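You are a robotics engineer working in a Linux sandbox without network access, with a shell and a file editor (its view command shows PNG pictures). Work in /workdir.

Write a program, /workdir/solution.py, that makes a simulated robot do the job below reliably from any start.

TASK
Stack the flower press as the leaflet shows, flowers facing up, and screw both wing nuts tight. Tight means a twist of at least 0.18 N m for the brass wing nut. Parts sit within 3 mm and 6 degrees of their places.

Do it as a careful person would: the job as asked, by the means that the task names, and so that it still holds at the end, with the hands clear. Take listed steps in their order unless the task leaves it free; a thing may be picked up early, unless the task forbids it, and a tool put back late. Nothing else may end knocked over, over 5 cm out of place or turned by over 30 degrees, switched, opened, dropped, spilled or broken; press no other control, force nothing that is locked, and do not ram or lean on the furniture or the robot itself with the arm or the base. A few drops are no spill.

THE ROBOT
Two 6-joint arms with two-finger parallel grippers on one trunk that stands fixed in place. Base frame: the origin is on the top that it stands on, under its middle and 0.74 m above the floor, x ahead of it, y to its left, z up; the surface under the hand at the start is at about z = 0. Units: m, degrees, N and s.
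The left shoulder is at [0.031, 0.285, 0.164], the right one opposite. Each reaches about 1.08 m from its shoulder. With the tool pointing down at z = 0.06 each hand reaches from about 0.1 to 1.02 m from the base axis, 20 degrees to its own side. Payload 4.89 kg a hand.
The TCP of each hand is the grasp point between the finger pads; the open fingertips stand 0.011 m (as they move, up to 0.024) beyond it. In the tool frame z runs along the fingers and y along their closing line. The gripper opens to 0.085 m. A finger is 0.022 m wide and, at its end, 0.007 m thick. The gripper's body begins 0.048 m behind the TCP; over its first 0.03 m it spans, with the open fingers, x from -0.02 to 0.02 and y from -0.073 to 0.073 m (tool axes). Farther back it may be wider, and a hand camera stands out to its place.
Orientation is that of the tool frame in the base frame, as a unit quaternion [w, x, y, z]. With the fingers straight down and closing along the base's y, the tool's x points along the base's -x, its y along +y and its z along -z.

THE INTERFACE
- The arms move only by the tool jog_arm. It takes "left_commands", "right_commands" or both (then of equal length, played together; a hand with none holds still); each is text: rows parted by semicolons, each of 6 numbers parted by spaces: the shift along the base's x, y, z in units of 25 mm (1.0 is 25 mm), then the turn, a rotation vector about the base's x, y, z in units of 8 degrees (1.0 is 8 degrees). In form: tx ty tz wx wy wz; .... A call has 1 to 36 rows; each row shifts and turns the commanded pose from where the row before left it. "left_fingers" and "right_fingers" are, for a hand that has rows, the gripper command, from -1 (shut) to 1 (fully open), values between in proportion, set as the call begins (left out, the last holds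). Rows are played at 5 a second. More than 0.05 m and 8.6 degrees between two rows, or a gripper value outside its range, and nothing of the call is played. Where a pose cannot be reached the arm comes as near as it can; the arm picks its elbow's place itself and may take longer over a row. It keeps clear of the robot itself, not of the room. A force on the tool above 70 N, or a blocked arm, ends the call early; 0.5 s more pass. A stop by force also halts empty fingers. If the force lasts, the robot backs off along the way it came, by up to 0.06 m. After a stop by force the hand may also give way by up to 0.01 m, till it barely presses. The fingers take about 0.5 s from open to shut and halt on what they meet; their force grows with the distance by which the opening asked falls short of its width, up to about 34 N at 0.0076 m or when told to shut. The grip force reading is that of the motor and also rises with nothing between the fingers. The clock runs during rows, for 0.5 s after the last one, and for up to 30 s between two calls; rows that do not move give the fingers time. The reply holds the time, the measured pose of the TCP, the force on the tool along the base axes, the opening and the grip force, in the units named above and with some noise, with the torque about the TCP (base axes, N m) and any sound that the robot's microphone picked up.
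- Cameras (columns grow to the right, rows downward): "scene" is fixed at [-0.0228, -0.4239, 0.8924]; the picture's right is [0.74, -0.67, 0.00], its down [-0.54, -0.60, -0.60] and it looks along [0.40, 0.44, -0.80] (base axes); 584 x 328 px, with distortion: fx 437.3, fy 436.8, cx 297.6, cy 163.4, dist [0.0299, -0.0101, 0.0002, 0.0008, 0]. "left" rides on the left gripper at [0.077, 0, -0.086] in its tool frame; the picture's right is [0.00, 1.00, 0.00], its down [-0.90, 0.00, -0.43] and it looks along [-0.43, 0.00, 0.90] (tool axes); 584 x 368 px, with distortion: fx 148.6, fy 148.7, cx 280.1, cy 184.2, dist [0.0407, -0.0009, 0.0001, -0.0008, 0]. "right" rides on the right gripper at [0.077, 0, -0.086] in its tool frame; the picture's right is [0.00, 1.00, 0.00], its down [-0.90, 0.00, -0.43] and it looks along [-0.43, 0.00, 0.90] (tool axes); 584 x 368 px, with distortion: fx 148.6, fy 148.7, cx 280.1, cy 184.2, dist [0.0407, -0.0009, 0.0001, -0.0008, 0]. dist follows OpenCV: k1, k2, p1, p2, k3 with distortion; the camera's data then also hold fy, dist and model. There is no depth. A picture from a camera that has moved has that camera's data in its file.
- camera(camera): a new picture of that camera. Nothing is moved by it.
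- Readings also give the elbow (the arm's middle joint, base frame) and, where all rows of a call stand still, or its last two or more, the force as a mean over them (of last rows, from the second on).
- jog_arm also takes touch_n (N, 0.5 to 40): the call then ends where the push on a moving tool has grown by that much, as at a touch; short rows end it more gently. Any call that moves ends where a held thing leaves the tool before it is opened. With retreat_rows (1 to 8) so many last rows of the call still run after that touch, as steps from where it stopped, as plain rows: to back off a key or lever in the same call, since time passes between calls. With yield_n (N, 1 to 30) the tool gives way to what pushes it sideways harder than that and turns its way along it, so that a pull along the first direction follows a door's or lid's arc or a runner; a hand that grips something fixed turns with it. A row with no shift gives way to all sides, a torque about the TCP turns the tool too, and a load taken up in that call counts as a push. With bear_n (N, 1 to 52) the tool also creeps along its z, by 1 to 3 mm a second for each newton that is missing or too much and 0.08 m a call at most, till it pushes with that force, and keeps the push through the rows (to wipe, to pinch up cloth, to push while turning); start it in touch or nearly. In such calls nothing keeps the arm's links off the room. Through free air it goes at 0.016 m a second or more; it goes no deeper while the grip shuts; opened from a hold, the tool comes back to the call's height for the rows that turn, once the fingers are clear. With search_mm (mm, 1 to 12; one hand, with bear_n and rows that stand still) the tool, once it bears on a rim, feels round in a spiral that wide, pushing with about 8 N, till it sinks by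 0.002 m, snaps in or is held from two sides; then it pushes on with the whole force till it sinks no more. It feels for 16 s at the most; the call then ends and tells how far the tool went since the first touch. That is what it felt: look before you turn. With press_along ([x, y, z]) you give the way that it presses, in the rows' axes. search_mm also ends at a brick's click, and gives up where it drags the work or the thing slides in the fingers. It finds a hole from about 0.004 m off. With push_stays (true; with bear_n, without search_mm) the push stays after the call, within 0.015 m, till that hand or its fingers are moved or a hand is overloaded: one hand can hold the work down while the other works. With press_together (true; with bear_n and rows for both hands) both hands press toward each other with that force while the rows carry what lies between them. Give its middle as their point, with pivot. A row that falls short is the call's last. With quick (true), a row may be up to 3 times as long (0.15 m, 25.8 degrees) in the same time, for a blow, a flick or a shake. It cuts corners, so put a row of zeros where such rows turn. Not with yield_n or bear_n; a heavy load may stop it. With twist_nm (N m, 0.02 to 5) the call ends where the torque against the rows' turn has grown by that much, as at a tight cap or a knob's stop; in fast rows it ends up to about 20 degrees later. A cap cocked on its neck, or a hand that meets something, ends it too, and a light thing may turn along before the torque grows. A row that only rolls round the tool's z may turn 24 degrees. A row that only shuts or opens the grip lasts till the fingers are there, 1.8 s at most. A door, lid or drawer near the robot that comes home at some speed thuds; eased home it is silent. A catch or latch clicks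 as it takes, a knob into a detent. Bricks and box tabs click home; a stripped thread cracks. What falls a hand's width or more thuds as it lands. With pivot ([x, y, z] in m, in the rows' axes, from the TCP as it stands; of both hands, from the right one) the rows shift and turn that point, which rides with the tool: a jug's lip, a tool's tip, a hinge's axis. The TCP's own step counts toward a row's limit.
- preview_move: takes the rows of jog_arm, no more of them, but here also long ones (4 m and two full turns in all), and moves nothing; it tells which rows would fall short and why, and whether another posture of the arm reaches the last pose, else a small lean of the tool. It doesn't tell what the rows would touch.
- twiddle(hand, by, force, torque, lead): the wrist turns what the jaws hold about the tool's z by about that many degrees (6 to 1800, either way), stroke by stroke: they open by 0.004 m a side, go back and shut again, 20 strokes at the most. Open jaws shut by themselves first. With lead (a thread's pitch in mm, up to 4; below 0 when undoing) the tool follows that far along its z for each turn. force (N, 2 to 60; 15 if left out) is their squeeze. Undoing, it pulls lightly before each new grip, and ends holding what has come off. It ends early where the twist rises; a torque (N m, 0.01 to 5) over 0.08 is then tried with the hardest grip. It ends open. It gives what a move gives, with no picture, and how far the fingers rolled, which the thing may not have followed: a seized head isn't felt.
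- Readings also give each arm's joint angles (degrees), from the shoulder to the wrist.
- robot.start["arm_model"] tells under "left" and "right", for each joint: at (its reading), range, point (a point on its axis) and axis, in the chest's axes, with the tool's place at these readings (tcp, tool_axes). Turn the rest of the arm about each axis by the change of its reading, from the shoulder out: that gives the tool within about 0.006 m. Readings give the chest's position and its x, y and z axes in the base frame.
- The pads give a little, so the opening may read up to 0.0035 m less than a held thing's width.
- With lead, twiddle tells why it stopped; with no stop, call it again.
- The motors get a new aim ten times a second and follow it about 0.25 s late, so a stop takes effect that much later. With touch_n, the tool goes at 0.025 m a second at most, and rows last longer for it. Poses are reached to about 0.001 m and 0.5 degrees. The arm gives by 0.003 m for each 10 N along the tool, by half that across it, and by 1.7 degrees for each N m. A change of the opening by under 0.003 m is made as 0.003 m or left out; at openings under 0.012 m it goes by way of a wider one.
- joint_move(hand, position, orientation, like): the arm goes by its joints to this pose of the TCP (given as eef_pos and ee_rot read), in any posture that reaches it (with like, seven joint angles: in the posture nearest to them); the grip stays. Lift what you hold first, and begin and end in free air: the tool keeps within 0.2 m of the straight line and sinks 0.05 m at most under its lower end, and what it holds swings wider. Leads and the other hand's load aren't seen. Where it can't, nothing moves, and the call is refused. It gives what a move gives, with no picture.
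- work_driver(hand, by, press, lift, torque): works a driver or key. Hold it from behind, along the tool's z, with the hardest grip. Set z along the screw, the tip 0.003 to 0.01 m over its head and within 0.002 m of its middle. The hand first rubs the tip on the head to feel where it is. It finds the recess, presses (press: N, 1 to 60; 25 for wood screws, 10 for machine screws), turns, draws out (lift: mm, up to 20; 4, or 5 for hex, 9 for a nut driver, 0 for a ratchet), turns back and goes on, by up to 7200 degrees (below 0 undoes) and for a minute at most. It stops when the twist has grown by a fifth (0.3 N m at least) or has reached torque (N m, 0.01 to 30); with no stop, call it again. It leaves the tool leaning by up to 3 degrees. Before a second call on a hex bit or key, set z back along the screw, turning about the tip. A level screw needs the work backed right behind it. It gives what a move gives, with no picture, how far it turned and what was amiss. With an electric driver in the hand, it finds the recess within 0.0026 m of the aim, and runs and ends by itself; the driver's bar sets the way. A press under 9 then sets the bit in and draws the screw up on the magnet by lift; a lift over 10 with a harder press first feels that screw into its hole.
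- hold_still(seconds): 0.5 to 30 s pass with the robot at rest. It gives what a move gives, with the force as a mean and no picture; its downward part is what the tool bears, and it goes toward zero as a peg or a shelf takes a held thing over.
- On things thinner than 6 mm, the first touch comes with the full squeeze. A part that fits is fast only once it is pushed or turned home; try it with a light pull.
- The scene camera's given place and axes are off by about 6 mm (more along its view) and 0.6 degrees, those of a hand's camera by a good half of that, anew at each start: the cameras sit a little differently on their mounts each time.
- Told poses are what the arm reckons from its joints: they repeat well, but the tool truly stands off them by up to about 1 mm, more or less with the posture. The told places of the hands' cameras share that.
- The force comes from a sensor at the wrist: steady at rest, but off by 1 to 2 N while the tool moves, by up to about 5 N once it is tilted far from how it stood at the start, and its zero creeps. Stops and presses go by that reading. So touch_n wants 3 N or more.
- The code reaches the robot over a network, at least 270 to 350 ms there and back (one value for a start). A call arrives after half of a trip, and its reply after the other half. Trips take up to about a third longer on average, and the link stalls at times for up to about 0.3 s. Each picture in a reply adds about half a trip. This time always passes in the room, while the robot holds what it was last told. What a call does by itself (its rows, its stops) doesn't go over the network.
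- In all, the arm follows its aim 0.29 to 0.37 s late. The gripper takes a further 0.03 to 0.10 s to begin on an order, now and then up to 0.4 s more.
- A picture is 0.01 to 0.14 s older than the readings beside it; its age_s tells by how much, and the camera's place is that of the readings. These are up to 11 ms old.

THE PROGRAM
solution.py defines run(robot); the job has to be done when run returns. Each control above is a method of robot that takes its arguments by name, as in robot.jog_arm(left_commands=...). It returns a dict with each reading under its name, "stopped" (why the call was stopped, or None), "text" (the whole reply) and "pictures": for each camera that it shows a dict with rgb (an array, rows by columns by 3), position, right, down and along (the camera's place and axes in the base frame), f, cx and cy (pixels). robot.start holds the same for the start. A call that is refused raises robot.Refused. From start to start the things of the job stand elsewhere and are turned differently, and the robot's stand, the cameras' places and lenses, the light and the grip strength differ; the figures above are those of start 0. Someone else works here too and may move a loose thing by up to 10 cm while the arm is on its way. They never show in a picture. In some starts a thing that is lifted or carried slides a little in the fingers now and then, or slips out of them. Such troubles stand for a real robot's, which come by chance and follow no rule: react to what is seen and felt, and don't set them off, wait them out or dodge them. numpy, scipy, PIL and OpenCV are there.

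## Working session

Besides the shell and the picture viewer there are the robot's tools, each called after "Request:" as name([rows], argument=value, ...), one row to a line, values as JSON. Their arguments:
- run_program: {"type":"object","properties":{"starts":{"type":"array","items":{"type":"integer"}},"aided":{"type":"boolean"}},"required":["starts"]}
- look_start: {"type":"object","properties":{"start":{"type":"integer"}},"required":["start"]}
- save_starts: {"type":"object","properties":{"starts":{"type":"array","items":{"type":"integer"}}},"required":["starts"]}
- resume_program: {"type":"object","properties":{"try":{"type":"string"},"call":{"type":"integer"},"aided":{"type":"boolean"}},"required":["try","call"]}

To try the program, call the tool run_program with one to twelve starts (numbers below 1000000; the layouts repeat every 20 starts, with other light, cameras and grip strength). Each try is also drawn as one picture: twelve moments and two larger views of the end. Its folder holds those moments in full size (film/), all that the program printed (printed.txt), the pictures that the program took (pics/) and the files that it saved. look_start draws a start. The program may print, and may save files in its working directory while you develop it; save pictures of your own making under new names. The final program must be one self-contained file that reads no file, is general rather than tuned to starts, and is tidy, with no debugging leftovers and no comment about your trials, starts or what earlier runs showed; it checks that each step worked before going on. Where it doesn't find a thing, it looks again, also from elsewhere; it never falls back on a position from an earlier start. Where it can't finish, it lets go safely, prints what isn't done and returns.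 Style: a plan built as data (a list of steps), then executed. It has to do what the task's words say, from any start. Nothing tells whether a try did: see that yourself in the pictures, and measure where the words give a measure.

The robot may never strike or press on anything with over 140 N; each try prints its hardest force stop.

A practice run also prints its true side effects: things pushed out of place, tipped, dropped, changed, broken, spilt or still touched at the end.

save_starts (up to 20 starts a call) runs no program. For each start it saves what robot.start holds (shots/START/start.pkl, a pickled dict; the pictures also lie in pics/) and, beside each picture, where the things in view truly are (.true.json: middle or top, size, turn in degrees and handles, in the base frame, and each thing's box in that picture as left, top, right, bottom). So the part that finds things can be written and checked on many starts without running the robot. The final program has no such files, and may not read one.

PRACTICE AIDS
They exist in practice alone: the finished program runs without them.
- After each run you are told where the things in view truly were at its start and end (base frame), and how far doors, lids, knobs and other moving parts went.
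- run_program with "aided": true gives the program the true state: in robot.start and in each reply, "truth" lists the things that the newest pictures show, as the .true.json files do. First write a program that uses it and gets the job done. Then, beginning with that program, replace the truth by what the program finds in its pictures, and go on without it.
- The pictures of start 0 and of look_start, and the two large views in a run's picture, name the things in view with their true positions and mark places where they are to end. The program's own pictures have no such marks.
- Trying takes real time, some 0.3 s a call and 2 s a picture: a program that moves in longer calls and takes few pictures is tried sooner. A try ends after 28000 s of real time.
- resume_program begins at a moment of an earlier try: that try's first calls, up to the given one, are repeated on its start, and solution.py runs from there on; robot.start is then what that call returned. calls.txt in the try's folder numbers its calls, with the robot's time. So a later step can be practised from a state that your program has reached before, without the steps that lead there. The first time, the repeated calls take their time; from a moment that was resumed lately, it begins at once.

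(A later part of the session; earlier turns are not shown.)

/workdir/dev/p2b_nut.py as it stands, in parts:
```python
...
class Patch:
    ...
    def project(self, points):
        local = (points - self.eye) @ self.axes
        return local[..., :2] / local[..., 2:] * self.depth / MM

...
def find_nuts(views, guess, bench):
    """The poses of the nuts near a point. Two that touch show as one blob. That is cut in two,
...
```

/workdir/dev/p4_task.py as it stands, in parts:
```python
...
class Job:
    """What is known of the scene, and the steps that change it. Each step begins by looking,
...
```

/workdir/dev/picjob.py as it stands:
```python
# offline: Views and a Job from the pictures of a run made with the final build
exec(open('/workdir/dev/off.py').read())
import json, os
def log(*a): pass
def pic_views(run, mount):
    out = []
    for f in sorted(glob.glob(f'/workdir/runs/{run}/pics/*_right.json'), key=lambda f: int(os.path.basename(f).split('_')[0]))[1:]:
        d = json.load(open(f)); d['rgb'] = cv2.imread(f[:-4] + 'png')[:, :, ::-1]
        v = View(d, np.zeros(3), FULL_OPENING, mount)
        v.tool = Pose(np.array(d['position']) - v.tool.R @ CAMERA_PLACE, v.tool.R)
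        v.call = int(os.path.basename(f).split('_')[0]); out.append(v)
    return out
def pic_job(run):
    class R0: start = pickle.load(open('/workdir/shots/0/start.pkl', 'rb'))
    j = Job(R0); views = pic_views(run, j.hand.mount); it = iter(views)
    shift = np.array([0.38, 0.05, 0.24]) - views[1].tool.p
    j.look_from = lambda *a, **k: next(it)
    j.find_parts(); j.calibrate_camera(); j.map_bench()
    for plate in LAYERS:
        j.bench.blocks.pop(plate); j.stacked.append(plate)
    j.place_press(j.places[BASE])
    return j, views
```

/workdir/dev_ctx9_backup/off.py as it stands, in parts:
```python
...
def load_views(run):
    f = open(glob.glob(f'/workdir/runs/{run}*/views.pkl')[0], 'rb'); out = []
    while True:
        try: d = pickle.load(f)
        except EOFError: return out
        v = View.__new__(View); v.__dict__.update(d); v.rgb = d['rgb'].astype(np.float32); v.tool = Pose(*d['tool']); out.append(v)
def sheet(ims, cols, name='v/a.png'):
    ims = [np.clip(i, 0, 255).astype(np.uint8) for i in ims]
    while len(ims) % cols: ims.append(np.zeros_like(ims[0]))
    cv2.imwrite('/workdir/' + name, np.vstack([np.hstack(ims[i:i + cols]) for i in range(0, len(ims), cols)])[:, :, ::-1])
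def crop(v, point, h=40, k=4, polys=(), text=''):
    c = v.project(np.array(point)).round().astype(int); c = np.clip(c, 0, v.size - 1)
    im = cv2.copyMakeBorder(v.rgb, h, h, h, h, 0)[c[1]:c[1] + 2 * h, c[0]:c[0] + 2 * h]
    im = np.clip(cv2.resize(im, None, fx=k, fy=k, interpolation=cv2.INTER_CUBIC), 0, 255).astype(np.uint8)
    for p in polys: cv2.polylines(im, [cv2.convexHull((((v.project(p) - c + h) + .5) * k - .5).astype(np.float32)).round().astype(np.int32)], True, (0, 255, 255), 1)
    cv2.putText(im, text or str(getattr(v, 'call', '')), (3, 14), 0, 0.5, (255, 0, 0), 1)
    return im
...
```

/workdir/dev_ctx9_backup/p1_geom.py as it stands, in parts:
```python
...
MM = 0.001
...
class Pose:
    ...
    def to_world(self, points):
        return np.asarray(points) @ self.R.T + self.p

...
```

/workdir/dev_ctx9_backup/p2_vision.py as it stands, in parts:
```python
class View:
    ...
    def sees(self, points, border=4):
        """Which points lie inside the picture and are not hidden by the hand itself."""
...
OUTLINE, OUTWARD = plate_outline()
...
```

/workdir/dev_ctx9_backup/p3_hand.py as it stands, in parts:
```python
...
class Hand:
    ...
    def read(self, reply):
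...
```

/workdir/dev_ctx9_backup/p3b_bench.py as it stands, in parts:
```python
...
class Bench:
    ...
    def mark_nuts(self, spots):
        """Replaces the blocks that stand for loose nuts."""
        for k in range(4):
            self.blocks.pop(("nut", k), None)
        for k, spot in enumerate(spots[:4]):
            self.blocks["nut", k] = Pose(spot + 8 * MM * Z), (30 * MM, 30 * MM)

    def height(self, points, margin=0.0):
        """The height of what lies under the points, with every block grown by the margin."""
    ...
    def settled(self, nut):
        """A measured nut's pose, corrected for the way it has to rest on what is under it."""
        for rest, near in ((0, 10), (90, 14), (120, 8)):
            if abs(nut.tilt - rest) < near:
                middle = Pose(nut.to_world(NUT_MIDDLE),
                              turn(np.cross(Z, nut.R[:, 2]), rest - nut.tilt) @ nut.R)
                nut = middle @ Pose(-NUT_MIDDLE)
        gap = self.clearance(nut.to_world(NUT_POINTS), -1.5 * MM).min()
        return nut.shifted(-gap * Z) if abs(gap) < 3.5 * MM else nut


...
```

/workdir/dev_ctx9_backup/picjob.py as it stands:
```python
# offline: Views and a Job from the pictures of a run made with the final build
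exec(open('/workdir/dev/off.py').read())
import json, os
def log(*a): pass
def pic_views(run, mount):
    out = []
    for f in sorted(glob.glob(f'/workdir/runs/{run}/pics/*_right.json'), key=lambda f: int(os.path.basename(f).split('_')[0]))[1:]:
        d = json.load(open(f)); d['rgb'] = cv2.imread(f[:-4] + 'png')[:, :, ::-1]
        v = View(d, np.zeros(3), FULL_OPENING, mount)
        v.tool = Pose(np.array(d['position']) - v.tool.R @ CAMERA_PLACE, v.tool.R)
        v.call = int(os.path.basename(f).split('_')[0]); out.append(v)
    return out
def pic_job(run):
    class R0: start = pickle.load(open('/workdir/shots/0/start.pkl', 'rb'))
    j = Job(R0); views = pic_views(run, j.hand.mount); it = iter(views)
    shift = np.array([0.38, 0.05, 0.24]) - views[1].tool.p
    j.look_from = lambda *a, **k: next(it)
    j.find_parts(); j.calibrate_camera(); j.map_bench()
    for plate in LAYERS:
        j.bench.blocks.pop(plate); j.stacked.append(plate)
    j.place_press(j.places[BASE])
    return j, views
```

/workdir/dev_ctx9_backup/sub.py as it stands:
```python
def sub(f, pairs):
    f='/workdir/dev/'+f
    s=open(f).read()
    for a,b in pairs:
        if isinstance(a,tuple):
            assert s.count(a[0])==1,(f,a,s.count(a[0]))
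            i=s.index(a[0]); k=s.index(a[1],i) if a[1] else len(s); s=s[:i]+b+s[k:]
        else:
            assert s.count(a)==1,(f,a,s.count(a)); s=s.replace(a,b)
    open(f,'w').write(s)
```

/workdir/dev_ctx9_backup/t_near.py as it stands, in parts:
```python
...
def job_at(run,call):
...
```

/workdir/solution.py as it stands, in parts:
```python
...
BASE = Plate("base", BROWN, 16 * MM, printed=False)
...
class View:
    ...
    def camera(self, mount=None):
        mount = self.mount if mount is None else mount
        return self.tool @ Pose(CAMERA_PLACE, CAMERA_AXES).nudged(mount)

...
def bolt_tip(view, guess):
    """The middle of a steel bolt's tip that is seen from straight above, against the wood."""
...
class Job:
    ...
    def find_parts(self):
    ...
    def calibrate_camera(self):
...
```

```bash
cd /workdir; cat > dev/t_nuts.py <<'E'
exec(open('/workdir/dev/t_near.py').read())
def log(*a): pass
for run in sys.argv[1].split(','):
    V=load_views(run)
    L=[l for l in open(glob.glob(f'/workdir/runs/{run}*/dev_log.txt')[0]) if re.match(r'#(\d+) nut ',l)]
    for l in L[:int(sys.argv[2])]:
        c=int(l.split()[0][1:]); j=job_at(run,c); vs=[v for v in V if v.call<=c][-3:]; j.bench.mark_nuts([])
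        m=re.match(r'#(\d+) nut c \[ *(\S+) +(\S+) +(\S+) *\].* tilt (\S+) .* low \S+ (\S+) ',l)
        g=np.array([*vs[1].tool.p[:2],0]); g[2]=j.bench.height(g[None])[0]+0.007
        if m: g=np.array([float(m[k]) for k in (2,3,4)])*MM
        t0=time.time(); nuts=find_nuts(vs,g+[0.003,-0.003,0],j.bench)
        tr=[np.array(t['centre']) for v in vs for t in v.truth if 'nut' in t['name']]
        print(run[-3:],c,'old ov',m and m[6],'| new',[('tilt %.0f err %.1f'%(n.tilt,1000*min([9]+[np.linalg.norm(n.to_world(9.4*MM*Z)-t) for t in tr]))) for n in nuts],'%.1fs'%(time.time()-t0),flush=True)
E
timeout 550 python3 dev/t_nuts.py 020_start100,020_start101,020_start102,020_start103,020_start104,020_start105,020_start106,020_start107,020_start108,020_start110 6 > /tmp/tn.txt 2>&1 &
sleep 240; cat /tmp/tn.txt
```

```text
100 417 old ov 0.8103 | new ['tilt 92 err 1.0'] 3.0s
100 452 old ov None | new [] 0.1s
100 470 old ov 0.8008 | new ['tilt 124 err 1.3'] 3.1s
100 503 old ov 0.814 | new ['tilt 122 err 0.7'] 3.5s
100 536 old ov None | new [] 0.1s
100 554 old ov 0.8048 | new ['tilt 1 err 0.8'] 3.5s
101 473 old ov 0.8088 | new ['tilt 93 err 1.1'] 3.3s
101 508 old ov None | new [] 0.1s
101 526 old ov 0.8059 | new ['tilt 123 err 0.4'] 3.2s
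101 553 old ov 0.7695 | new ['tilt 1 err 3.4'] 3.6s
101 692 old ov 0.7929 | new ['tilt 2 err 0.7'] 3.7s
101 718 old ov 0.7609 | new ['tilt 2 err 3.7'] 3.7s
102 411 old ov 0.7909 | new ['tilt 85 err 0.7', 'tilt 94 err 0.5'] 7.2s
102 438 old ov 0.7615 | new ['tilt 2 err 2.8'] 3.2s
102 585 old ov 0.7552 | new ['tilt 95 err 0.4'] 3.9s
102 615 old ov 0.7475 | new ['tilt 124 err 0.5'] 4.0s
102 650 old ov None | new ['tilt 90 err 0.7'] 3.3s
102 668 old ov 0.7863 | new ['tilt 92 err 1.1'] 3.0s
103 705 old ov 0.7987 | new ['tilt 89 err 0.7'] 2.2s
103 739 old ov None | new [] 0.1s
103 757 old ov 0.7473 | new ['tilt 1 err 3.1'] 2.8s
103 905 old ov 0.8019 | new ['tilt 86 err 1.3'] 3.0s
103 940 old ov None | new [] 0.1s
103 958 old ov 0.7511 | new ['tilt 121 err 0.6'] 4.1s
104 521 old ov 0.8108 | new ['tilt 85 err 0.9'] 3.5s
104 556 old ov None | new [] 0.1s
104 574 old ov 0.7924 | new ['tilt 154 err 1.5'] 3.6s
104 600 old ov 0.819 | new ['tilt 179 err 1.2'] 3.9s
104 635 old ov 0.804 | new ['tilt 177 err 0.5'] 3.5s
104 662 old ov 0.813 | new ['tilt 177 err 0.8'] 4.0s
105 625 old ov 0.7845 | new ['tilt 96 err 1.0'] 3.5s
105 657 old ov None | new [] 0.1s
105 675 old ov 0.8036 | new ['tilt 90 err 1.5'] 3.4s
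105 700 old ov 0.7709 | new ['tilt 3 err 3.8'] 3.9s
105 848 old ov 0.7942 | new ['tilt 89 err 1.7'] 3.4s
105 883 old ov None | new [] 0.1s
106 560 old ov None | new [] 0.1s
106 569 old ov None | new [] 0.1s
106 578 old ov 0.7536 | new ['tilt 98 err 1.4'] 3.2s
106 607 old ov 0.7983 | new ['tilt 94 err 0.6'] 3.5s
106 633 old ov 0.7769 | new ['tilt 1 err 3.0'] 3.3s
106 776 old ov None | new [] 0.1s
107 419 old ov None | new [] 0.1s
107 428 old ov 0.7984 | new ['tilt 91 err 1.2'] 3.0s
107 463 old ov None | new [] 0.1s
107 481 old ov 0.8018 | new ['tilt 90 err 1.5'] 2.6s
107 503 old ov 0.8106 | new ['tilt 92 err 0.9'] 3.6s
107 526 old ov 0.7712 | new ['tilt 3 err 2.7'] 3.3s
108 622 old ov 0.8118 | new ['tilt 96 err 1.6'] 3.7s
108 648 old ov 0.7947 | new ['tilt 1 err 2.4'] 2.8s
108 788 old ov 0.7877 | new ['tilt 27 err 0.9'] 3.5s
108 817 old ov 0.796 | new ['tilt 2 err 3.1'] 3.1s
108 852 old ov 0.8016 | new ['tilt 2 err 3.3'] 3.2s
110 542 old ov 0.8133 | new ['tilt 92 err 1.3'] 3.4s
110 577 old ov None | new [] 0.1s
110 595 old ov 0.7901 | new ['tilt 2 err 0.9'] 3.0s
110 617 old ov 0.7452 | new ['tilt 1 err 2.8'] 3.8s
110 652 old ov 0.7591 | new ['tilt 1 err 2.7'] 3.7s
110 791 old ov 0.8038 | new ['tilt 89 err 1.7'] 3.7s
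```

```bash
cd /workdir; cat > /tmp/e.py <<'E'
exec(open('/workdir/dev/sub.py').read())
sub('p3b_bench.py', [('if abs(gap) < 3.5 * MM else nut','if -3.5 * MM < gap < 5.5 * MM else nut')])
E
python3 /tmp/e.py; python3 dev/final.py; cp solution.py dev/solution_025.py
sed -n '/def nut_guesses/,/def pick_nut/p;/def nut_on/,/def last_degrees/p' solution.py
```

```text
unused def run
1908 lines
    def nut_guesses(self):
        """Places to look for a loose nut. One that lies on the press is in the way and comes
        first, but the brass at a bolt that has its nut comes last."""
        def rank(spot):
            at_bolt = any(math.dist(spot, self.bolts[k]) < 35 * MM for k in self.turned)
            return at_bolt, spot[2] < self.stack_top

        if self.loose_nut is not None:
            yield self.loose_nut
        for views in self.surveys():
            self.bench.mark_nuts([])
            spots = sorted(Map(views, 7 * MM, self.bench).brass_spots(), key=rank)
            self.brass = [spot for spot in spots if self.bench.leaflet.to_local(spot)[0] < 0]
            while self.brass:
                yield self.brass.pop(0)

    def views_of_nut(self, place):
        """Three views of a place, from the sides on which least is in the way."""
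        bench, height = self.bench, max(0.11, place[2] + 50 * MM)
        around = place + [15 * MM * turn(Z, angle)[0] for angle in range(0, 360, 30)]
        poses = [bench.off_leaflet(downward(*place[:2], height, bench.board.yaw + yaw))
                 for yaw in (70, 0, -70, 115, 165, -105)]
        poses = sorted(filter(self.hand.can_roll_to, poses),
                       key=lambda pose: bench.hides(around, pose.to_world(CAMERA_PLACE)).sum() // 2)
        return [self.look_from(pose, height=height, opening=FULL_OPENING) for pose in poses[:3]]

    def is_loose(self, nut):
        """Whether a nut that is seen may be lifted: it is neither a drawing nor on a bolt."""
        for k, bolt in enumerate(self.bolts):
            if nut.tilt < 15 and np.all(np.abs(nut.p - bolt) < np.array([4, 4, 12]) * MM):
                if k in self.turned:
                    return False
                self.turned[k] = 0
                raise Trouble("a nut sits on a bolt already")
        return self.bench.leaflet.to_local(nut.p)[0] < 5 * MM

    def sight_nut(self):
        """The pose of a loose nut; searches for one if there is need."""
        for guess in self.nut_guesses():
            nuts = find_nuts(self.views_of_nut(guess), guess, self.bench)
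            nuts = [nut for nut in nuts if self.is_loose(nut)]
            if nuts:
                self.loose_nut, *beside = (nut.to_world(NUT_MIDDLE) for nut in nuts)
                self.bench.mark_nuts([])
                nut = self.bench.settled(nuts[0])
                self.brass = beside or [spot for spot in self.brass if spot[2] < self.stack_top
                                        and math.dist(spot, self.loose_nut) > 25 * MM]
                self.bench.mark_nuts(self.brass)
                return nut
        raise Trouble("no loose wing nut is in sight")

    def pick_nut(self, nut):
    def nut_on(self, k):
        """The pose of the nut that sits on a bolt, or None. Since the press may have slid, it is
        found anew before a second look."""
        left = max(BOLT_TOP - 2 * MM - THREAD_PITCH * self.turned[k] / 360, self.stack_top)
        for turned in (0, -180):
            self.find_press_if_in_doubt()
            trials = [flat_pose(*self.bolts[k][:2], left, yaw) for yaw in range(0, 180, 10)]
            view = self.view_of_bolt(self.bolts[k], turned)
            patch = Patch(view, trials[0].to_world(NUT_MIDDLE), self.bench)
            nut, overlap = fit_nut([patch], max(trials, key=patch.overlap), RESTING)
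            if overlap > 0.55 and math.dist(nut.p, trials[0].p) < (4 if turned else 3) * MM:
                return nut
            self.press_in_doubt = not turned
        return None

    def put_nut_on(self, k):
        """Brings a loose nut onto a bolt, changing the grip on it as often as that takes."""
        self.turned.pop(k, None)
        for _ in range(6):
            nut = self.sight_nut()
            clear = all(math.dist(spot, self.bolts[k]) > 35 * MM for spot in (nut.p, *self.brass))
            ready = clear and nut.tilt < 30
            if ready:
                self.bolts[k] = self.measure_bolt(self.bolts[k])
            held, certain = self.pick_nut(nut)
            by_boss = certain and 12 * MM < self.hand.opening < 16.5 * MM
            straight = angle_between(held.R[:, 2], -Z) < 3 and abs(held.p[0]) < 2 * MM
            if ready and by_boss and straight and self.start_thread(k, held):
                return
            if self.brass and self.brass[0][2] > self.stack_top:  # both nuts were on the press
                self.lay_down(held)
                self.loose_nut, self.brass = self.brass[0], [self.loose_nut]
            elif certain and can_stand_up(held.R[:, 2]):
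                self.stand_up(held)
            else:
                self.lay_down(held)
        raise Trouble("the nut does not go onto its bolt")

    def last_degrees(self, zero):
```

```bash
cd /workdir; cat > /tmp/c.py <<'E'
exec(open('/workdir/dev/picjob.py').read())
_m=Job.measure_bolt
def mb(self,g):
    r=_m(self,g); print('%.1f'%(math.dist(r,g)*1000),end=' ',flush=True); return r
Job.measure_bolt=mb
for s in sys.argv[1:]:
    try: pic_job('024_start'+s)
    except Exception as e: print('EXC',repr(e))
    print(s,flush=True)
E
python3 /tmp/c.py 200 202 203 204 205 & python3 /tmp/c.py 208 209 210 211 > /tmp/c2.txt; wait; cat /tmp/c2.txt
```

```text
0.3 0.4 200
0.1 0.3 202
0.4 0.5 203
0.2 0.1 204
0.2 0.3 205
0.4 0.4 208
0.3 0.3 209
0.6 0.3 210
0.2 0.1 211
```

Request:
run_program(starts=[212,213,214,215,216,217,218,219,220,221,222,223])

```text
start 212: the program ran to its end; ended at 1204 s after 652 calls; force stops 0; side effects: none; picture: runs/025_start212/film.png
truly, at the start (base frame, m): yellow blotter pad middle [0.27, -0.19, 0.025], turned -90.0 degrees; pink blotter pad middle [0.355, 0.27, 0.025], turned -90.0 degrees; blue blotter pad middle [0.355, -0.19, 0.025], turned -90.0 degrees; white cover pad middle [0.27, 0.27, 0.025], turned -90.0 degrees; flower press top middle [0.42, 0.04, 0.027], turned -90.0 degrees; brass wing nut middle [0.486, 0.219, 0.019], turned -112.0 degrees; brass wing nut middle [0.429, 0.195, 0.019], turned -31.0 degrees; flower press leaflet middle [0.648, 0.051, 0.133], turned -90.0 degrees; grey project board middle [0.37, 0.04, 0.011], turned -90.0 degrees; flower press base middle [0.315, 0.04, 0.045], turned -90.0 degrees
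truly, at the end (base frame, m): yellow blotter pad middle [0.316, 0.039, 0.031], turned -91.0 degrees; pink blotter pad middle [0.316, 0.039, 0.039], turned -91.0 degrees; blue blotter pad middle [0.316, 0.039, 0.047], turned -91.0 degrees; white cover pad middle [0.317, 0.04, 0.055], turned -91.0 degrees; flower press top middle [0.317, 0.04, 0.065], turned -91.0 degrees; brass wing nut middle [0.316, 0.112, 0.08], turned 173.0 degrees; brass wing nut middle [0.315, -0.032, 0.08], turned -24.0 degrees; flower press base middle [0.315, 0.04, 0.045], turned -91.0 degrees; grey project board middle [0.37, 0.04, 0.011], turned -90.0 degrees; flower press leaflet middle [0.648, 0.051, 0.133], turned -90.0 degrees
nut 1: 0.28 N m after 6.1 turns
nut 2: 0.29 N m after 6.1 turns
nut 2: 0.29 N m after 6.2 turns
nut 1: 0.31 N m after 6.2 turns
Done.

start 213: the program ran to its end; ended at 1700 s after 882 calls; force stops 0; side effects: none; picture: runs/025_start213/film.png
truly, at the start (base frame, m): yellow blotter pad middle [0.22, -0.14, 0.025], turned -90.0 degrees; pink blotter pad middle [0.305, 0.32, 0.025], turned -90.0 degrees; blue blotter pad middle [0.305, -0.14, 0.025], turned -90.0 degrees; white cover pad middle [0.22, 0.32, 0.025], turned -90.0 degrees; flower press top middle [0.37, 0.09, 0.027], turned -90.0 degrees; brass wing nut middle [0.406, 0.298, 0.019], turned 54.0 degrees; brass wing nut middle [0.431, -0.117, 0.019], turned 123.0 degrees; flower press leaflet middle [0.6, 0.045, 0.133], turned -91.0 degrees; grey project board middle [0.32, 0.09, 0.011], turned -90.0 degrees; flower press base middle [0.265, 0.09, 0.045], turned -90.0 degrees
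truly, at the end (base frame, m): yellow blotter pad middle [0.265, 0.09, 0.031], turned -90.0 degrees; pink blotter pad middle [0.265, 0.09, 0.039], turned -90.0 degrees; blue blotter pad middle [0.265, 0.09, 0.047], turned -91.0 degrees; white cover pad middle [0.264, 0.089, 0.055], turned -91.0 degrees; flower press top middle [0.264, 0.089, 0.065], turned -91.0 degrees; brass wing nut middle [0.266, 0.162, 0.08], turned 170.0 degrees; brass wing nut middle [0.264, 0.018, 0.08], turned -6.0 degrees; flower press base middle [0.265, 0.09, 0.045], turned -91.0 degrees; grey project board middle [0.32, 0.09, 0.011], turned -90.0 degrees; flower press leaflet middle [0.6, 0.045, 0.133], turned -91.0 degrees
stack the pink pad: the part slipped out of the fingers
screw the first wing nut tight: the part slipped out of the fingers
nut 1: 0.30 N m after 6.1 turns
screw the second wing nut tight: the nut had to be pushed clear
screw the second wing nut tight: the nut had to be pushed clear
screw the second wing nut tight: the nut had to be pushed clear
screw the second wing nut tight: the nut had to be pushed clear
screw the second wing nut tight: the jaws did not close on the part as expected
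screw the second wing nut tight: the part slipped out of the fingers
nut 2: 0.37 N m after 6.2 turns
nut 2: 0.42 N m after 6.3 turns
nut 1: 0.31 N m after 6.2 turns
Done.

start 214: the program ran to its end; ended at 1169 s after 618 calls; force stops 0; side effects: none; picture: runs/025_start214/film.png
truly, at the start (base frame, m): yellow blotter pad middle [0.22, -0.14, 0.025], turned -90.0 degrees; blue blotter pad middle [0.305, -0.14, 0.025], turned -90.0 degrees; white cover pad middle [0.22, 0.32, 0.025], turned -90.0 degrees; flower press top middle [0.37, 0.09, 0.027], turned -90.0 degrees; brass wing nut middle [0.436, 0.249, 0.019], turned -89.0 degrees; brass wing nut middle [0.427, -0.113, 0.019], turned 25.0 degrees; flower press leaflet middle [0.59, 0.096, 0.133], turned -89.0 degrees; grey project board middle [0.32, 0.09, 0.011], turned -90.0 degrees; flower press base middle [0.265, 0.09, 0.045], turned -90.0 degrees
truly, at the end (base frame, m): yellow blotter pad middle [0.265, 0.091, 0.031], turned -91.0 degrees; pink blotter pad middle [0.265, 0.09, 0.039], turned -90.0 degrees; blue blotter pad middle [0.265, 0.091, 0.047], turned -90.0 degrees; white cover pad middle [0.266, 0.091, 0.055], turned -90.0 degrees; flower press top middle [0.265, 0.089, 0.065], turned -91.0 degrees; brass wing nut middle [0.266, 0.162, 0.08], turned -158.0 degrees; brass wing nut middle [0.264, 0.018, 0.08], turned -5.0 degrees; flower press base middle [0.265, 0.09, 0.045], turned -91.0 degrees; grey project board middle [0.32, 0.09, 0.011], turned -90.0 degrees; flower press leaflet middle [0.59, 0.096, 0.133], turned -89.0 degrees
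nut 1: 0.30 N m after 6.1 turns
nut 2: 0.29 N m after 6.1 turns
nut 2: 0.36 N m after 6.2 turns
nut 1: 0.32 N m after 6.2 turns
Done.

start 215: the program ran to its end; ended at 1336 s after 713 calls; force stops 0; side effects: none; picture: runs/025_start215/film.png
truly, at the start (base frame, m): yellow blotter pad middle [0.27, -0.14, 0.025], turned -90.0 degrees; pink blotter pad middle [0.355, 0.32, 0.025], turned -90.0 degrees; blue blotter pad middle [0.355, -0.14, 0.025], turned -90.0 degrees; white cover pad middle [0.27, 0.32, 0.025], turned -90.0 degrees; flower press top middle [0.42, 0.09, 0.027], turned -90.0 degrees; brass wing nut middle [0.511, 0.271, 0.019], turned 72.0 degrees; brass wing nut middle [0.511, 0.003, 0.019], turned 117.0 degrees; flower press leaflet middle [0.646, 0.135, 0.133], turned -90.0 degrees; grey project board middle [0.37, 0.09, 0.011], turned -90.0 degrees; flower press base middle [0.315, 0.09, 0.045], turned -90.0 degrees
truly, at the end (base frame, m): yellow blotter pad middle [0.314, 0.092, 0.031], turned -91.0 degrees; pink blotter pad middle [0.314, 0.09, 0.039], turned -91.0 degrees; blue blotter pad middle [0.314, 0.09, 0.047], turned -91.0 degrees; white cover pad middle [0.314, 0.09, 0.055], turned -91.0 degrees; flower press top middle [0.314, 0.09, 0.065], turned -91.0 degrees; brass wing nut middle [0.314, 0.019, 0.08], turned 169.0 degrees; brass wing nut middle [0.316, 0.163, 0.08], turned -18.0 degrees; flower press base middle [0.315, 0.091, 0.045], turned -91.0 degrees; grey project board middle [0.37, 0.09, 0.011], turned -90.0 degrees; flower press leaflet middle [0.646, 0.135, 0.133], turned -90.0 degrees
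stack the blue pad: the part slipped out of the fingers
screw the first wing nut tight: the part slipped out of the fingers
nut 1: 0.30 N m after 6.1 turns
nut 2: 0.45 N m after 6.2 turns
nut 2: 0.40 N m after 6.2 turns
nut 1: 0.31 N m after 6.2 turns
Done.

start 216: the program ran to its end; ended at 1050 s after 574 calls; force stops 0; side effects: none; picture: runs/025_start216/film.png
truly, at the start (base frame, m): yellow blotter pad middle [0.22, -0.14, 0.025], turned -90.0 degrees; pink blotter pad middle [0.305, 0.32, 0.025], turned -90.0 degrees; blue blotter pad middle [0.305, -0.14, 0.025], turned -90.0 degrees; white cover pad middle [0.22, 0.32, 0.025], turned -90.0 degrees; flower press top middle [0.37, 0.09, 0.027], turned -90.0 degrees; brass wing nut middle [0.438, 0.292, 0.019], turned 78.0 degrees; brass wing nut middle [0.415, -0.109, 0.019], turned -179.0 degrees; flower press leaflet middle [0.589, 0.094, 0.133], turned -89.0 degrees; grey project board middle [0.32, 0.09, 0.011], turned -90.0 degrees; flower press base middle [0.265, 0.09, 0.045], turned -90.0 degrees
truly, at the end (base frame, m): yellow blotter pad middle [0.266, 0.09, 0.031], turned -90.0 degrees; pink blotter pad middle [0.266, 0.091, 0.039], turned -91.0 degrees; blue blotter pad middle [0.265, 0.09, 0.047], turned -90.0 degrees; white cover pad middle [0.265, 0.09, 0.055], turned -91.0 degrees; flower press top middle [0.265, 0.09, 0.065], turned -91.0 degrees; brass wing nut middle [0.264, 0.018, 0.08], turned -21.0 degrees; brass wing nut middle [0.266, 0.162, 0.08], turned -175.0 degrees; flower press base middle [0.265, 0.09, 0.045], turned -91.0 degrees; grey project board middle [0.32, 0.09, 0.011], turned -90.0 degrees; flower press leaflet middle [0.589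, 0.094, 0.133], turned -89.0 degrees
nut 1: 0.30 N m after 6.1 turns
nut 2: 0.29 N m after 6.2 turns
nut 2: 0.36 N m after 6.3 turns
nut 1: 0.29 N m after 6.2 turns
Done.

start 217: the program ran to its end; ended at 1552 s after 815 calls; force stops 0; side effects: none; picture: runs/025_start217/film.png
truly, at the start (base frame, m): yellow blotter pad middle [0.27, -0.19, 0.025], turned -90.0 degrees; pink blotter pad middle [0.355, 0.27, 0.025], turned -90.0 degrees; blue blotter pad middle [0.355, -0.19, 0.025], turned -90.0 degrees; white cover pad middle [0.27, 0.27, 0.025], turned -90.0 degrees; flower press top middle [0.42, 0.04, 0.027], turned -90.0 degrees; brass wing nut middle [0.463, 0.229, 0.019], turned 171.0 degrees; brass wing nut middle [0.51, -0.03, 0.019], turned -91.0 degrees; flower press leaflet middle [0.64, 0.039, 0.133], turned -89.0 degrees; grey project board middle [0.37, 0.04, 0.011], turned -90.0 degrees; flower press base middle [0.315, 0.04, 0.045], turned -90.0 degrees
truly, at the end (base frame, m): yellow blotter pad middle [0.315, 0.041, 0.031], turned -91.0 degrees; pink blotter pad middle [0.315, 0.041, 0.039], turned -91.0 degrees; blue blotter pad middle [0.315, 0.041, 0.047], turned -91.0 degrees; white cover pad middle [0.316, 0.041, 0.055], turned -91.0 degrees; flower press top middle [0.315, 0.041, 0.065], turned -91.0 degrees; brass wing nut middle [0.316, 0.113, 0.08], turned -5.0 degrees; brass wing nut middle [0.314, -0.031, 0.08], turned 161.0 degrees; flower press base middle [0.315, 0.041, 0.045], turned -91.0 degrees; grey project board middle [0.37, 0.04, 0.011], turned -90.0 degrees; flower press leaflet middle [0.64, 0.039, 0.133], turned -89.0 degrees
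nut 1: 0.30 N m after 6.2 turns
screw the second wing nut tight: the nut does not go onto its bolt
nut 2: 0.33 N m after 6.2 turns
nut 2: 0.34 N m after 6.3 turns
nut 1: 0.40 N m after 6.3 turns
Done.

start 218: the program ran to its end; ended at 1063 s after 572 calls; force stops 0; side effects: none; picture: runs/025_start218/film.png
truly, at the start (base frame, m): yellow blotter pad middle [0.22, -0.14, 0.025], turned -90.0 degrees; pink blotter pad middle [0.305, 0.32, 0.025], turned -90.0 degrees; blue blotter pad middle [0.305, -0.14, 0.025], turned -90.0 degrees; white cover pad middle [0.22, 0.32, 0.025], turned -90.0 degrees; flower press top middle [0.37, 0.09, 0.027], turned -90.0 degrees; brass wing nut middle [0.425, 0.041, 0.019], turned 147.0 degrees; brass wing nut middle [0.469, -0.082, 0.019], turned 121.0 degrees; flower press leaflet middle [0.601, 0.09, 0.133], turned -90.0 degrees; grey project board middle [0.32, 0.09, 0.011], turned -90.0 degrees; flower press base middle [0.265, 0.09, 0.045], turned -90.0 degrees
truly, at the end (base frame, m): yellow blotter pad middle [0.266, 0.089, 0.031], turned -91.0 degrees; pink blotter pad middle [0.266, 0.089, 0.039], turned -90.0 degrees; blue blotter pad middle [0.266, 0.09, 0.047], turned -91.0 degrees; white cover pad middle [0.266, 0.09, 0.055], turned -91.0 degrees; flower press top middle [0.265, 0.089, 0.065], turned -91.0 degrees; brass wing nut middle [0.266, 0.162, 0.08], turned 178.0 degrees; brass wing nut middle [0.264, 0.018, 0.08], turned 164.0 degrees; flower press base middle [0.265, 0.09, 0.045], turned -91.0 degrees; grey project board middle [0.32, 0.09, 0.011], turned -90.0 degrees; flower press leaflet middle [0.601, 0.09, 0.133], turned -90.0 degrees
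nut 1: 0.34 N m after 6.1 turns
nut 2: 0.29 N m after 6.1 turns
nut 2: 0.34 N m after 6.2 turns
nut 1: 0.32 N m after 6.2 turns
Done.

start 219: the program ran to its end; ended at 1667 s after 740 calls; force stops 0; side effects: none; picture: runs/025_start219/film.png
truly, at the start (base frame, m): yellow blotter pad middle [0.22, -0.14, 0.025], turned -90.0 degrees; pink blotter pad middle [0.305, 0.32, 0.025], turned -90.0 degrees; blue blotter pad middle [0.305, -0.14, 0.025], turned -90.0 degrees; white cover pad middle [0.22, 0.32, 0.025], turned -90.0 degrees; flower press top middle [0.37, 0.09, 0.027], turned -90.0 degrees; brass wing nut middle [0.438, 0.248, 0.019], turned -82.0 degrees; brass wing nut middle [0.461, 0.144, 0.019], turned 36.0 degrees; flower press leaflet middle [0.602, 0.12, 0.133], turned -90.0 degrees; grey project board middle [0.32, 0.09, 0.011], turned -90.0 degrees
truly, at the end (base frame, m): yellow blotter pad middle [0.22, -0.14, 0.025], turned -90.0 degrees; pink blotter pad middle [0.305, 0.32, 0.025], turned -90.0 degrees; blue blotter pad middle [0.305, -0.14, 0.025], turned -90.0 degrees; white cover pad middle [0.22, 0.32, 0.025], turned -90.0 degrees; flower press top middle [0.37, 0.09, 0.027], turned -90.0 degrees; brass wing nut middle [0.438, 0.248, 0.019], turned -82.0 degrees; brass wing nut middle [0.461, 0.144, 0.019], turned 36.0 degrees; flower press base middle [0.265, 0.09, 0.045], turned -90.0 degrees; grey project board middle [0.32, 0.09, 0.011], turned -90.0 degrees; flower press leaflet middle [0.602, 0.12, 0.133], turned -90.0 degrees
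measure the bolts and the leaflet: a bolt's tip cannot be made out
measure the bolts and the leaflet: the base is not in sight
measure the bolts and the leaflet: a bolt's tip cannot be made out
measure the bolts and the leaflet: a bolt's tip cannot be made out
measure the bolts and the leaflet: the base is not in sight
measure the bolts and the leaflet: a bolt's tip cannot be made out
measure the bolts and the leaflet: the base is not in sight
measure the bolts and the leaflet: a bolt's tip cannot be made out
measure the bolts and the leaflet: the base is not in sight
measure the bolts and the leaflet: a bolt's tip cannot be made out
measure the bolts and the leaflet: the base is not in sight
measure the bolts and the leaflet: a bolt's tip cannot be made out
Not done: measure the bolts and the leaflet; stack the yellow pad; stack the pink pad; stack the blue pad; stack the white pad; stack the wooden top; screw the first wing nut tight; screw the second wing nut tight; check the second wing nut; check the first wing nut; take the hand away

start 220: the program ran to its end; ended at 1219 s after 662 calls; force stops 0; side effects: none; picture: runs/025_start220/film.png
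truly, at the start (base frame, m): yellow blotter pad middle [0.22, -0.19, 0.025], turned -90.0 degrees; pink blotter pad middle [0.305, 0.27, 0.025], turned -90.0 degrees; blue blotter pad middle [0.305, -0.19, 0.025], turned -90.0 degrees; white cover pad middle [0.22, 0.27, 0.025], turned -90.0 degrees; flower press top middle [0.37, 0.04, 0.027], turned -90.0 degrees; brass wing nut middle [0.412, 0.2, 0.019], turned -132.0 degrees; brass wing nut middle [0.446, 0.119, 0.019], turned 101.0 degrees; flower press leaflet middle [0.595, 0.026, 0.133], turned -92.0 degrees; grey project board middle [0.32, 0.04, 0.011], turned -90.0 degrees; flower press base middle [0.265, 0.04, 0.045], turned -90.0 degrees
truly, at the end (base frame, m): yellow blotter pad middle [0.266, 0.039, 0.031], turned -91.0 degrees; pink blotter pad middle [0.266, 0.039, 0.039], turned -91.0 degrees; blue blotter pad middle [0.266, 0.041, 0.047], turned -91.0 degrees; white cover pad middle [0.265, 0.04, 0.055], turned -91.0 degrees; flower press top middle [0.266, 0.04, 0.065], turned -91.0 degrees; brass wing nut middle [0.264, -0.032, 0.08], turned -12.0 degrees; brass wing nut middle [0.266, 0.112, 0.08], turned -4.0 degrees; flower press base middle [0.265, 0.04, 0.045], turned -91.0 degrees; grey project board middle [0.32, 0.04, 0.011], turned -90.0 degrees; flower press leaflet middle [0.595, 0.026, 0.133], turned -92.0 degrees
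stack the white pad: the part slipped out of the fingers
nut 1: 0.30 N m after 6.1 turns
nut 2: 0.31 N m after 6.1 turns
nut 2: 0.32 N m after 6.2 turns
nut 1: 0.34 N m after 6.2 turns
Done.

start 221: the program ran to its end; ended at 1083 s after 573 calls; force stops 0; side effects: none; picture: runs/025_start221/film.png
truly, at the start (base frame, m): yellow blotter pad middle [0.22, -0.14, 0.025], turned -90.0 degrees; pink blotter pad middle [0.305, 0.32, 0.025], turned -90.0 degrees; blue blotter pad middle [0.305, -0.14, 0.025], turned -90.0 degrees; white cover pad middle [0.22, 0.32, 0.025], turned -90.0 degrees; flower press top middle [0.37, 0.09, 0.027], turned -90.0 degrees; brass wing nut middle [0.46, 0.146, 0.019], turned 72.0 degrees; brass wing nut middle [0.483, 0.031, 0.01], turned -129.0 degrees; flower press leaflet middle [0.601, 0.09, 0.133], turned -90.0 degrees; grey project board middle [0.32, 0.09, 0.011], turned -90.0 degrees; flower press base middle [0.265, 0.09, 0.045], turned -90.0 degrees
truly, at the end (base frame, m): yellow blotter pad middle [0.265, 0.09, 0.031], turned -90.0 degrees; pink blotter pad middle [0.266, 0.09, 0.039], turned -90.0 degrees; blue blotter pad middle [0.265, 0.091, 0.047], turned -90.0 degrees; white cover pad middle [0.265, 0.09, 0.055], turned -90.0 degrees; flower press top middle [0.266, 0.091, 0.065], turned -91.0 degrees; brass wing nut middle [0.264, 0.019, 0.08], turned -12.0 degrees; brass wing nut middle [0.266, 0.163, 0.08], turned 0.0 degrees; flower press base middle [0.265, 0.091, 0.045], turned -91.0 degrees; grey project board middle [0.32, 0.09, 0.011], turned -90.0 degrees; flower press leaflet middle [0.601, 0.09, 0.133], turned -90.0 degrees
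nut 1: 0.29 N m after 6.1 turns
nut 2: 0.28 N m after 6.1 turns
nut 2: 0.30 N m after 6.2 turns
nut 1: 0.32 N m after 6.2 turns
Done.

start 222: the program ran to its end; ended at 1194 s after 628 calls; force stops 0; side effects: none; picture: runs/025_start222/film.png
truly, at the start (base frame, m): yellow blotter pad middle [0.27, -0.24, 0.025], turned -90.0 degrees; pink blotter pad middle [0.355, 0.22, 0.025], turned -90.0 degrees; blue blotter pad middle [0.355, -0.24, 0.025], turned -90.0 degrees; white cover pad middle [0.27, 0.22, 0.025], turned -90.0 degrees; flower press top middle [0.42, -0.01, 0.027], turned -90.0 degrees; brass wing nut middle [0.543, -0.132, 0.007], turned -97.0 degrees; brass wing nut middle [0.498, -0.101, 0.019], turned 108.0 degrees; flower press leaflet middle [0.651, -0.01, 0.133], turned -90.0 degrees; grey project board middle [0.37, -0.01, 0.011], turned -90.0 degrees; flower press base middle [0.315, -0.01, 0.045], turned -90.0 degrees
truly, at the end (base frame, m): yellow blotter pad middle [0.316, -0.009, 0.031], turned -90.0 degrees; pink blotter pad middle [0.316, -0.008, 0.039], turned -90.0 degrees; blue blotter pad middle [0.317, -0.008, 0.047], turned -90.0 degrees; white cover pad middle [0.317, -0.009, 0.055], turned -90.0 degrees; flower press top middle [0.317, -0.009, 0.065], turned -90.0 degrees; brass wing nut middle [0.316, 0.063, 0.08], turned -12.0 degrees; brass wing nut middle [0.315, -0.081, 0.08], turned 156.0 degrees; flower press base middle [0.315, -0.009, 0.045], turned -90.0 degrees; grey project board middle [0.37, -0.01, 0.011], turned -90.0 degrees; flower press leaflet middle [0.651, -0.01, 0.133], turned -90.0 degrees
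nut 1: 0.29 N m after 6.2 turns
nut 2: 0.30 N m after 6.1 turns
nut 2: 0.30 N m after 6.2 turns
nut 1: 0.32 N m after 6.2 turns
Done.

start 223: the program ran to its end; ended at 1068 s after 569 calls; force stops 0; side effects: none; picture: runs/025_start223/film.png
truly, at the start (base frame, m): yellow blotter pad middle [0.22, -0.14, 0.025], turned -90.0 degrees; pink blotter pad middle [0.305, 0.32, 0.025], turned -90.0 degrees; blue blotter pad middle [0.305, -0.14, 0.025], turned -90.0 degrees; white cover pad middle [0.22, 0.32, 0.025], turned -90.0 degrees; flower press top middle [0.37, 0.09, 0.027], turned -90.0 degrees; brass wing nut middle [0.415, 0.213, 0.019], turned 130.0 degrees; brass wing nut middle [0.436, -0.039, 0.019], turned 1.0 degrees; flower press leaflet middle [0.582, 0.041, 0.133], turned -90.0 degrees; grey project board middle [0.32, 0.09, 0.011], turned -90.0 degrees; flower press base middle [0.265, 0.09, 0.045], turned -90.0 degrees
truly, at the end (base frame, m): yellow blotter pad middle [0.265, 0.091, 0.031], turned -90.0 degrees; pink blotter pad middle [0.264, 0.09, 0.039], turned -91.0 degrees; blue blotter pad middle [0.265, 0.091, 0.047], turned -90.0 degrees; white cover pad middle [0.265, 0.09, 0.055], turned -90.0 degrees; flower press top middle [0.264, 0.091, 0.065], turned -90.0 degrees; brass wing nut middle [0.264, 0.018, 0.08], turned -9.0 degrees; brass wing nut middle [0.266, 0.162, 0.08], turned -178.0 degrees; flower press base middle [0.265, 0.09, 0.045], turned -91.0 degrees; grey project board middle [0.32, 0.09, 0.011], turned -90.0 degrees; flower press leaflet middle [0.582, 0.041, 0.133], turned -90.0 degrees
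nut 1: 0.30 N m after 6.1 turns
nut 2: 0.30 N m after 6.1 turns
nut 2: 0.30 N m after 6.2 turns
nut 1: 0.34 N m after 6.2 turns
Done.
```

```bash
cd /workdir; cmp solution.py dev/solution_025.py && echo same
cat > /tmp/a.py <<'E'
exec(open('/workdir/dev/picjob.py').read())
class R0: start = pickle.load(open('/workdir/shots/0/start.pkl', 'rb'))
j = Job(R0); V = pic_views('025_start219', j.hand.mount); it = iter(V)
j.look_from = lambda *a, **k: next(it)
j.find_parts(); j.calibrate_camera()
print(j.hand.mount*1000, np.array(j.bolts)*1000, j.places[BASE].yaw)
ims=[]
for v in V[10:]:
    eye=v.camera().p
    for k,b in enumerate(j.bolts):
        if np.linalg.norm((eye-b)[:2])<.012:
            t=bolt_tip(v,b); print(v.call,k,(eye-b)*1000,round(v.tool.yaw),None if t is None else (t-b)*1000)
            if len(ims)<8: ims.append(crop(v,b,22,8,[b+np.array([[r*math.cos(a),r*math.sin(a),0] for a in np.arange(0,6.3,.3)])*MM for r in (6,7)]))
sheet(ims,4)
E
python3 /tmp/a.py
```

```text
same
[ 0.89 -3.76  8.73 -2.04 -5.47  5.61] [[257.77  12.21  79.  ]
 [257.64 156.21  79.  ]] 90.04815713050809
46 0 [  0.65  -1.26 114.99] -90 None
50 0 [ -0.56  -0.16 113.24] 90 None
62 0 [  4.18  -3.42 133.56] -90 None
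95 0 [  3.23  -7.58 133.48] -90 None
158 0 [  7.38  -4.65 133.26] -90 None
208 0 [ -8.13  -4.45 133.05] -90 None
218 0 [  0.81  -0.22 112.67] -90 None
221 0 [ -0.92   0.25 113.97] 90 None
231 0 [  3.5   -5.18 133.67] -90 None
241 0 [ -9.02  -2.8  133.06] -90 None
289 0 [  4.41  -6.4  133.97] -90 None
337 0 [ 10.21  -4.31 132.66] -88 None
426 0 [  4.79  -6.12 132.66] -90 None
473 0 [  8.73  -5.13 133.27] -88 None
560 0 [  1.96  -7.57 134.06] -91 None
598 0 [ 10.51  -4.44 133.46] -88 None
749 0 [  9.56  -3.66 133.98] -88 None
```

View /workdir/v/a.png

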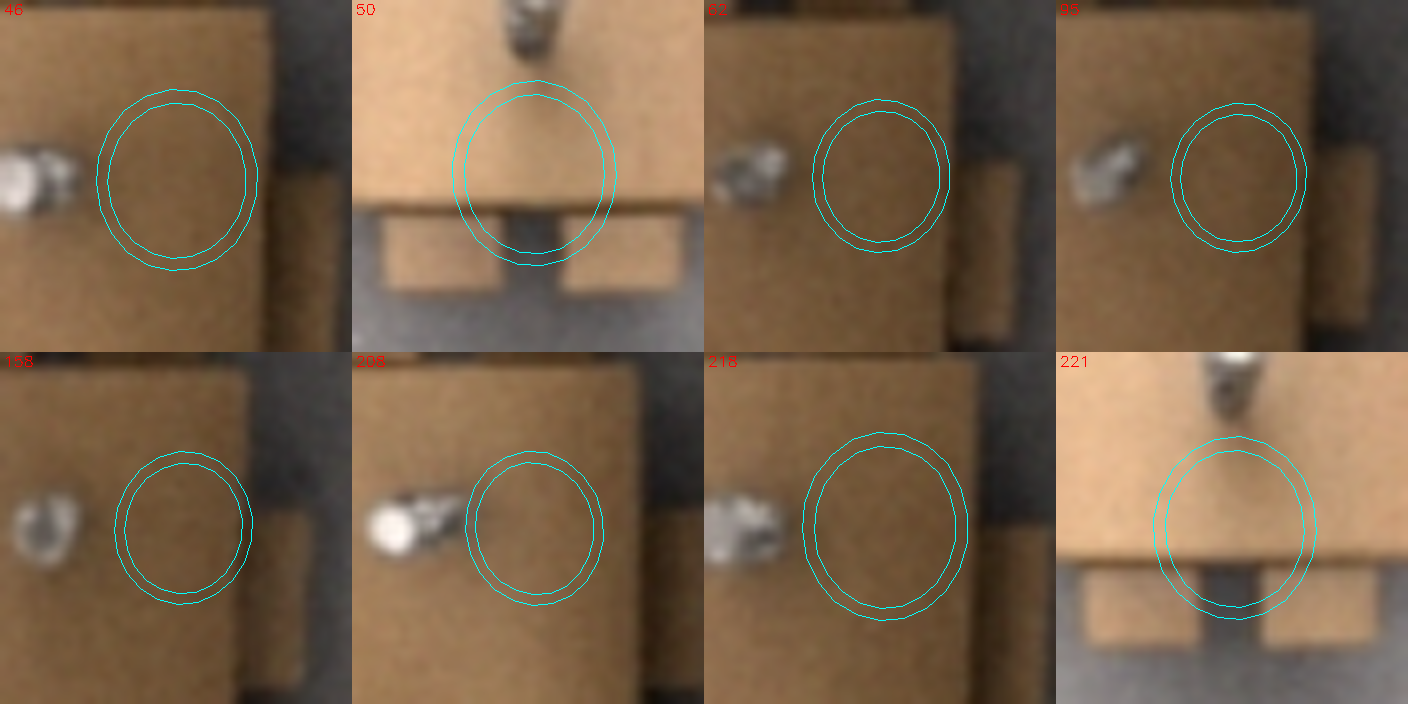

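```bash
cd /workdir; cat > /tmp/a.py <<'E'
exec(open('/workdir/dev/picjob.py').read())
def log(*a): print(*[ (x.p*1000,round(x.yaw,1)) if isinstance(x,Pose) else x for x in a]) if 'face' not in a[0] and 'print' not in a[0] else None
class R0: start = pickle.load(open('/workdir/shots/0/start.pkl', 'rb'))
j = Job(R0); V = pic_views('025_start219', j.hand.mount); it = iter(V)
j.look_from = lambda *a, **k: next(it)
j.find_parts()
for p,q in j.places.items(): print(p.name,q.p*1000,q.yaw)
j.calibrate_camera()
for p,q in j.places.items(): print(p.name,q.p*1000,q.yaw)
ims=[]
for v in V[3:9]:
    im=cv2.resize(v.rgb,None,fx=1.3,fy=1.3).clip(0,255).astype(np.uint8)
    for p,q in j.places.items():
        pts=q.to_world(OUTLINE); 
        for u in v.project(pts)[v.sees(pts)]: cv2.circle(im,tuple(np.int32((u+.5)*1.3)),1,(0,255,255),-1)
    ims.append(im)
sheet(ims,2)
E
python3 /tmp/a.py
```

```text
  candidate base (array([361.88,  87.71,  41.14]), 90.5) 1.0
  candidate base (array([256.81,  87.4 ,  33.01]), 90.4) 0.6710526315789473
  candidate base (array([497.59,  36.09,  26.17]), 98.2) 0.15384615384615385
  candidate base (array([544.97, 218.4 ,  27.69]), 68.6) 0.3181818181818182
  candidate yellow pad (array([ 212.02, -143.33,   37.71]), 90.3) 1.0
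  candidate pink pad (array([296.58, 317.13,  37.25]), 90.4) 1.0
  candidate blue pad (array([ 296.79, -142.85,   36.99]), 90.3) 1.0
  candidate white pad (array([211.67, 316.75,  37.86]), 90.3) 1.0
  candidate white pad (array([493.08,  83.56,  29.59]), 72.4) 0.29411764705882354
  candidate white pad (array([589.15, 191.45,  27.9 ]), 90.3) 0.13333333333333333
  candidate white pad (array([512.65, 274.38,  24.63]), 66.3) 0.38461538461538464
  candidate wooden top (array([361.88,  87.72,  41.09]), 90.5) 1.0
  candidate wooden top (array([256.8 ,  87.41,  33.03]), 90.4) 0.6710526315789473
  candidate wooden top (array([540.4 ,  27.27,  -8.17]), 96.1) 0.5
  candidate wooden top (array([547.05, 217.5 ,  33.27]), 63.9) 0.5263157894736842
base [256.81  87.4   27.  ] 90.40786513383401
yellow pad [ 212.02 -143.33   29.  ] 90.27046254343934
pink pad [296.58 317.13  29.  ] 90.41268292595971
blue pad [ 296.79 -142.85   29.  ] 90.28110444723168
white pad [211.67 316.75  29.  ] 90.2921475255504
wooden top [361.88  87.72  33.  ] 90.53641589208854
mount [ 0.89 -3.76  8.73 -2.04 -5.47  5.61] 0.1315305903619934
base [257.71  84.21  27.  ] 90.04815713050809
yellow pad [ 212.7  -145.51   29.  ] 90.03740900578595
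pink pad [297.26 313.72  29.  ] 90.07076144533337
blue pad [ 297.48 -145.71   29.  ] 90.03425259610543
white pad [212.58 313.78  29.  ] 89.94366873055579
wooden top [362.47  84.09  33.  ] 90.01409304049903
```

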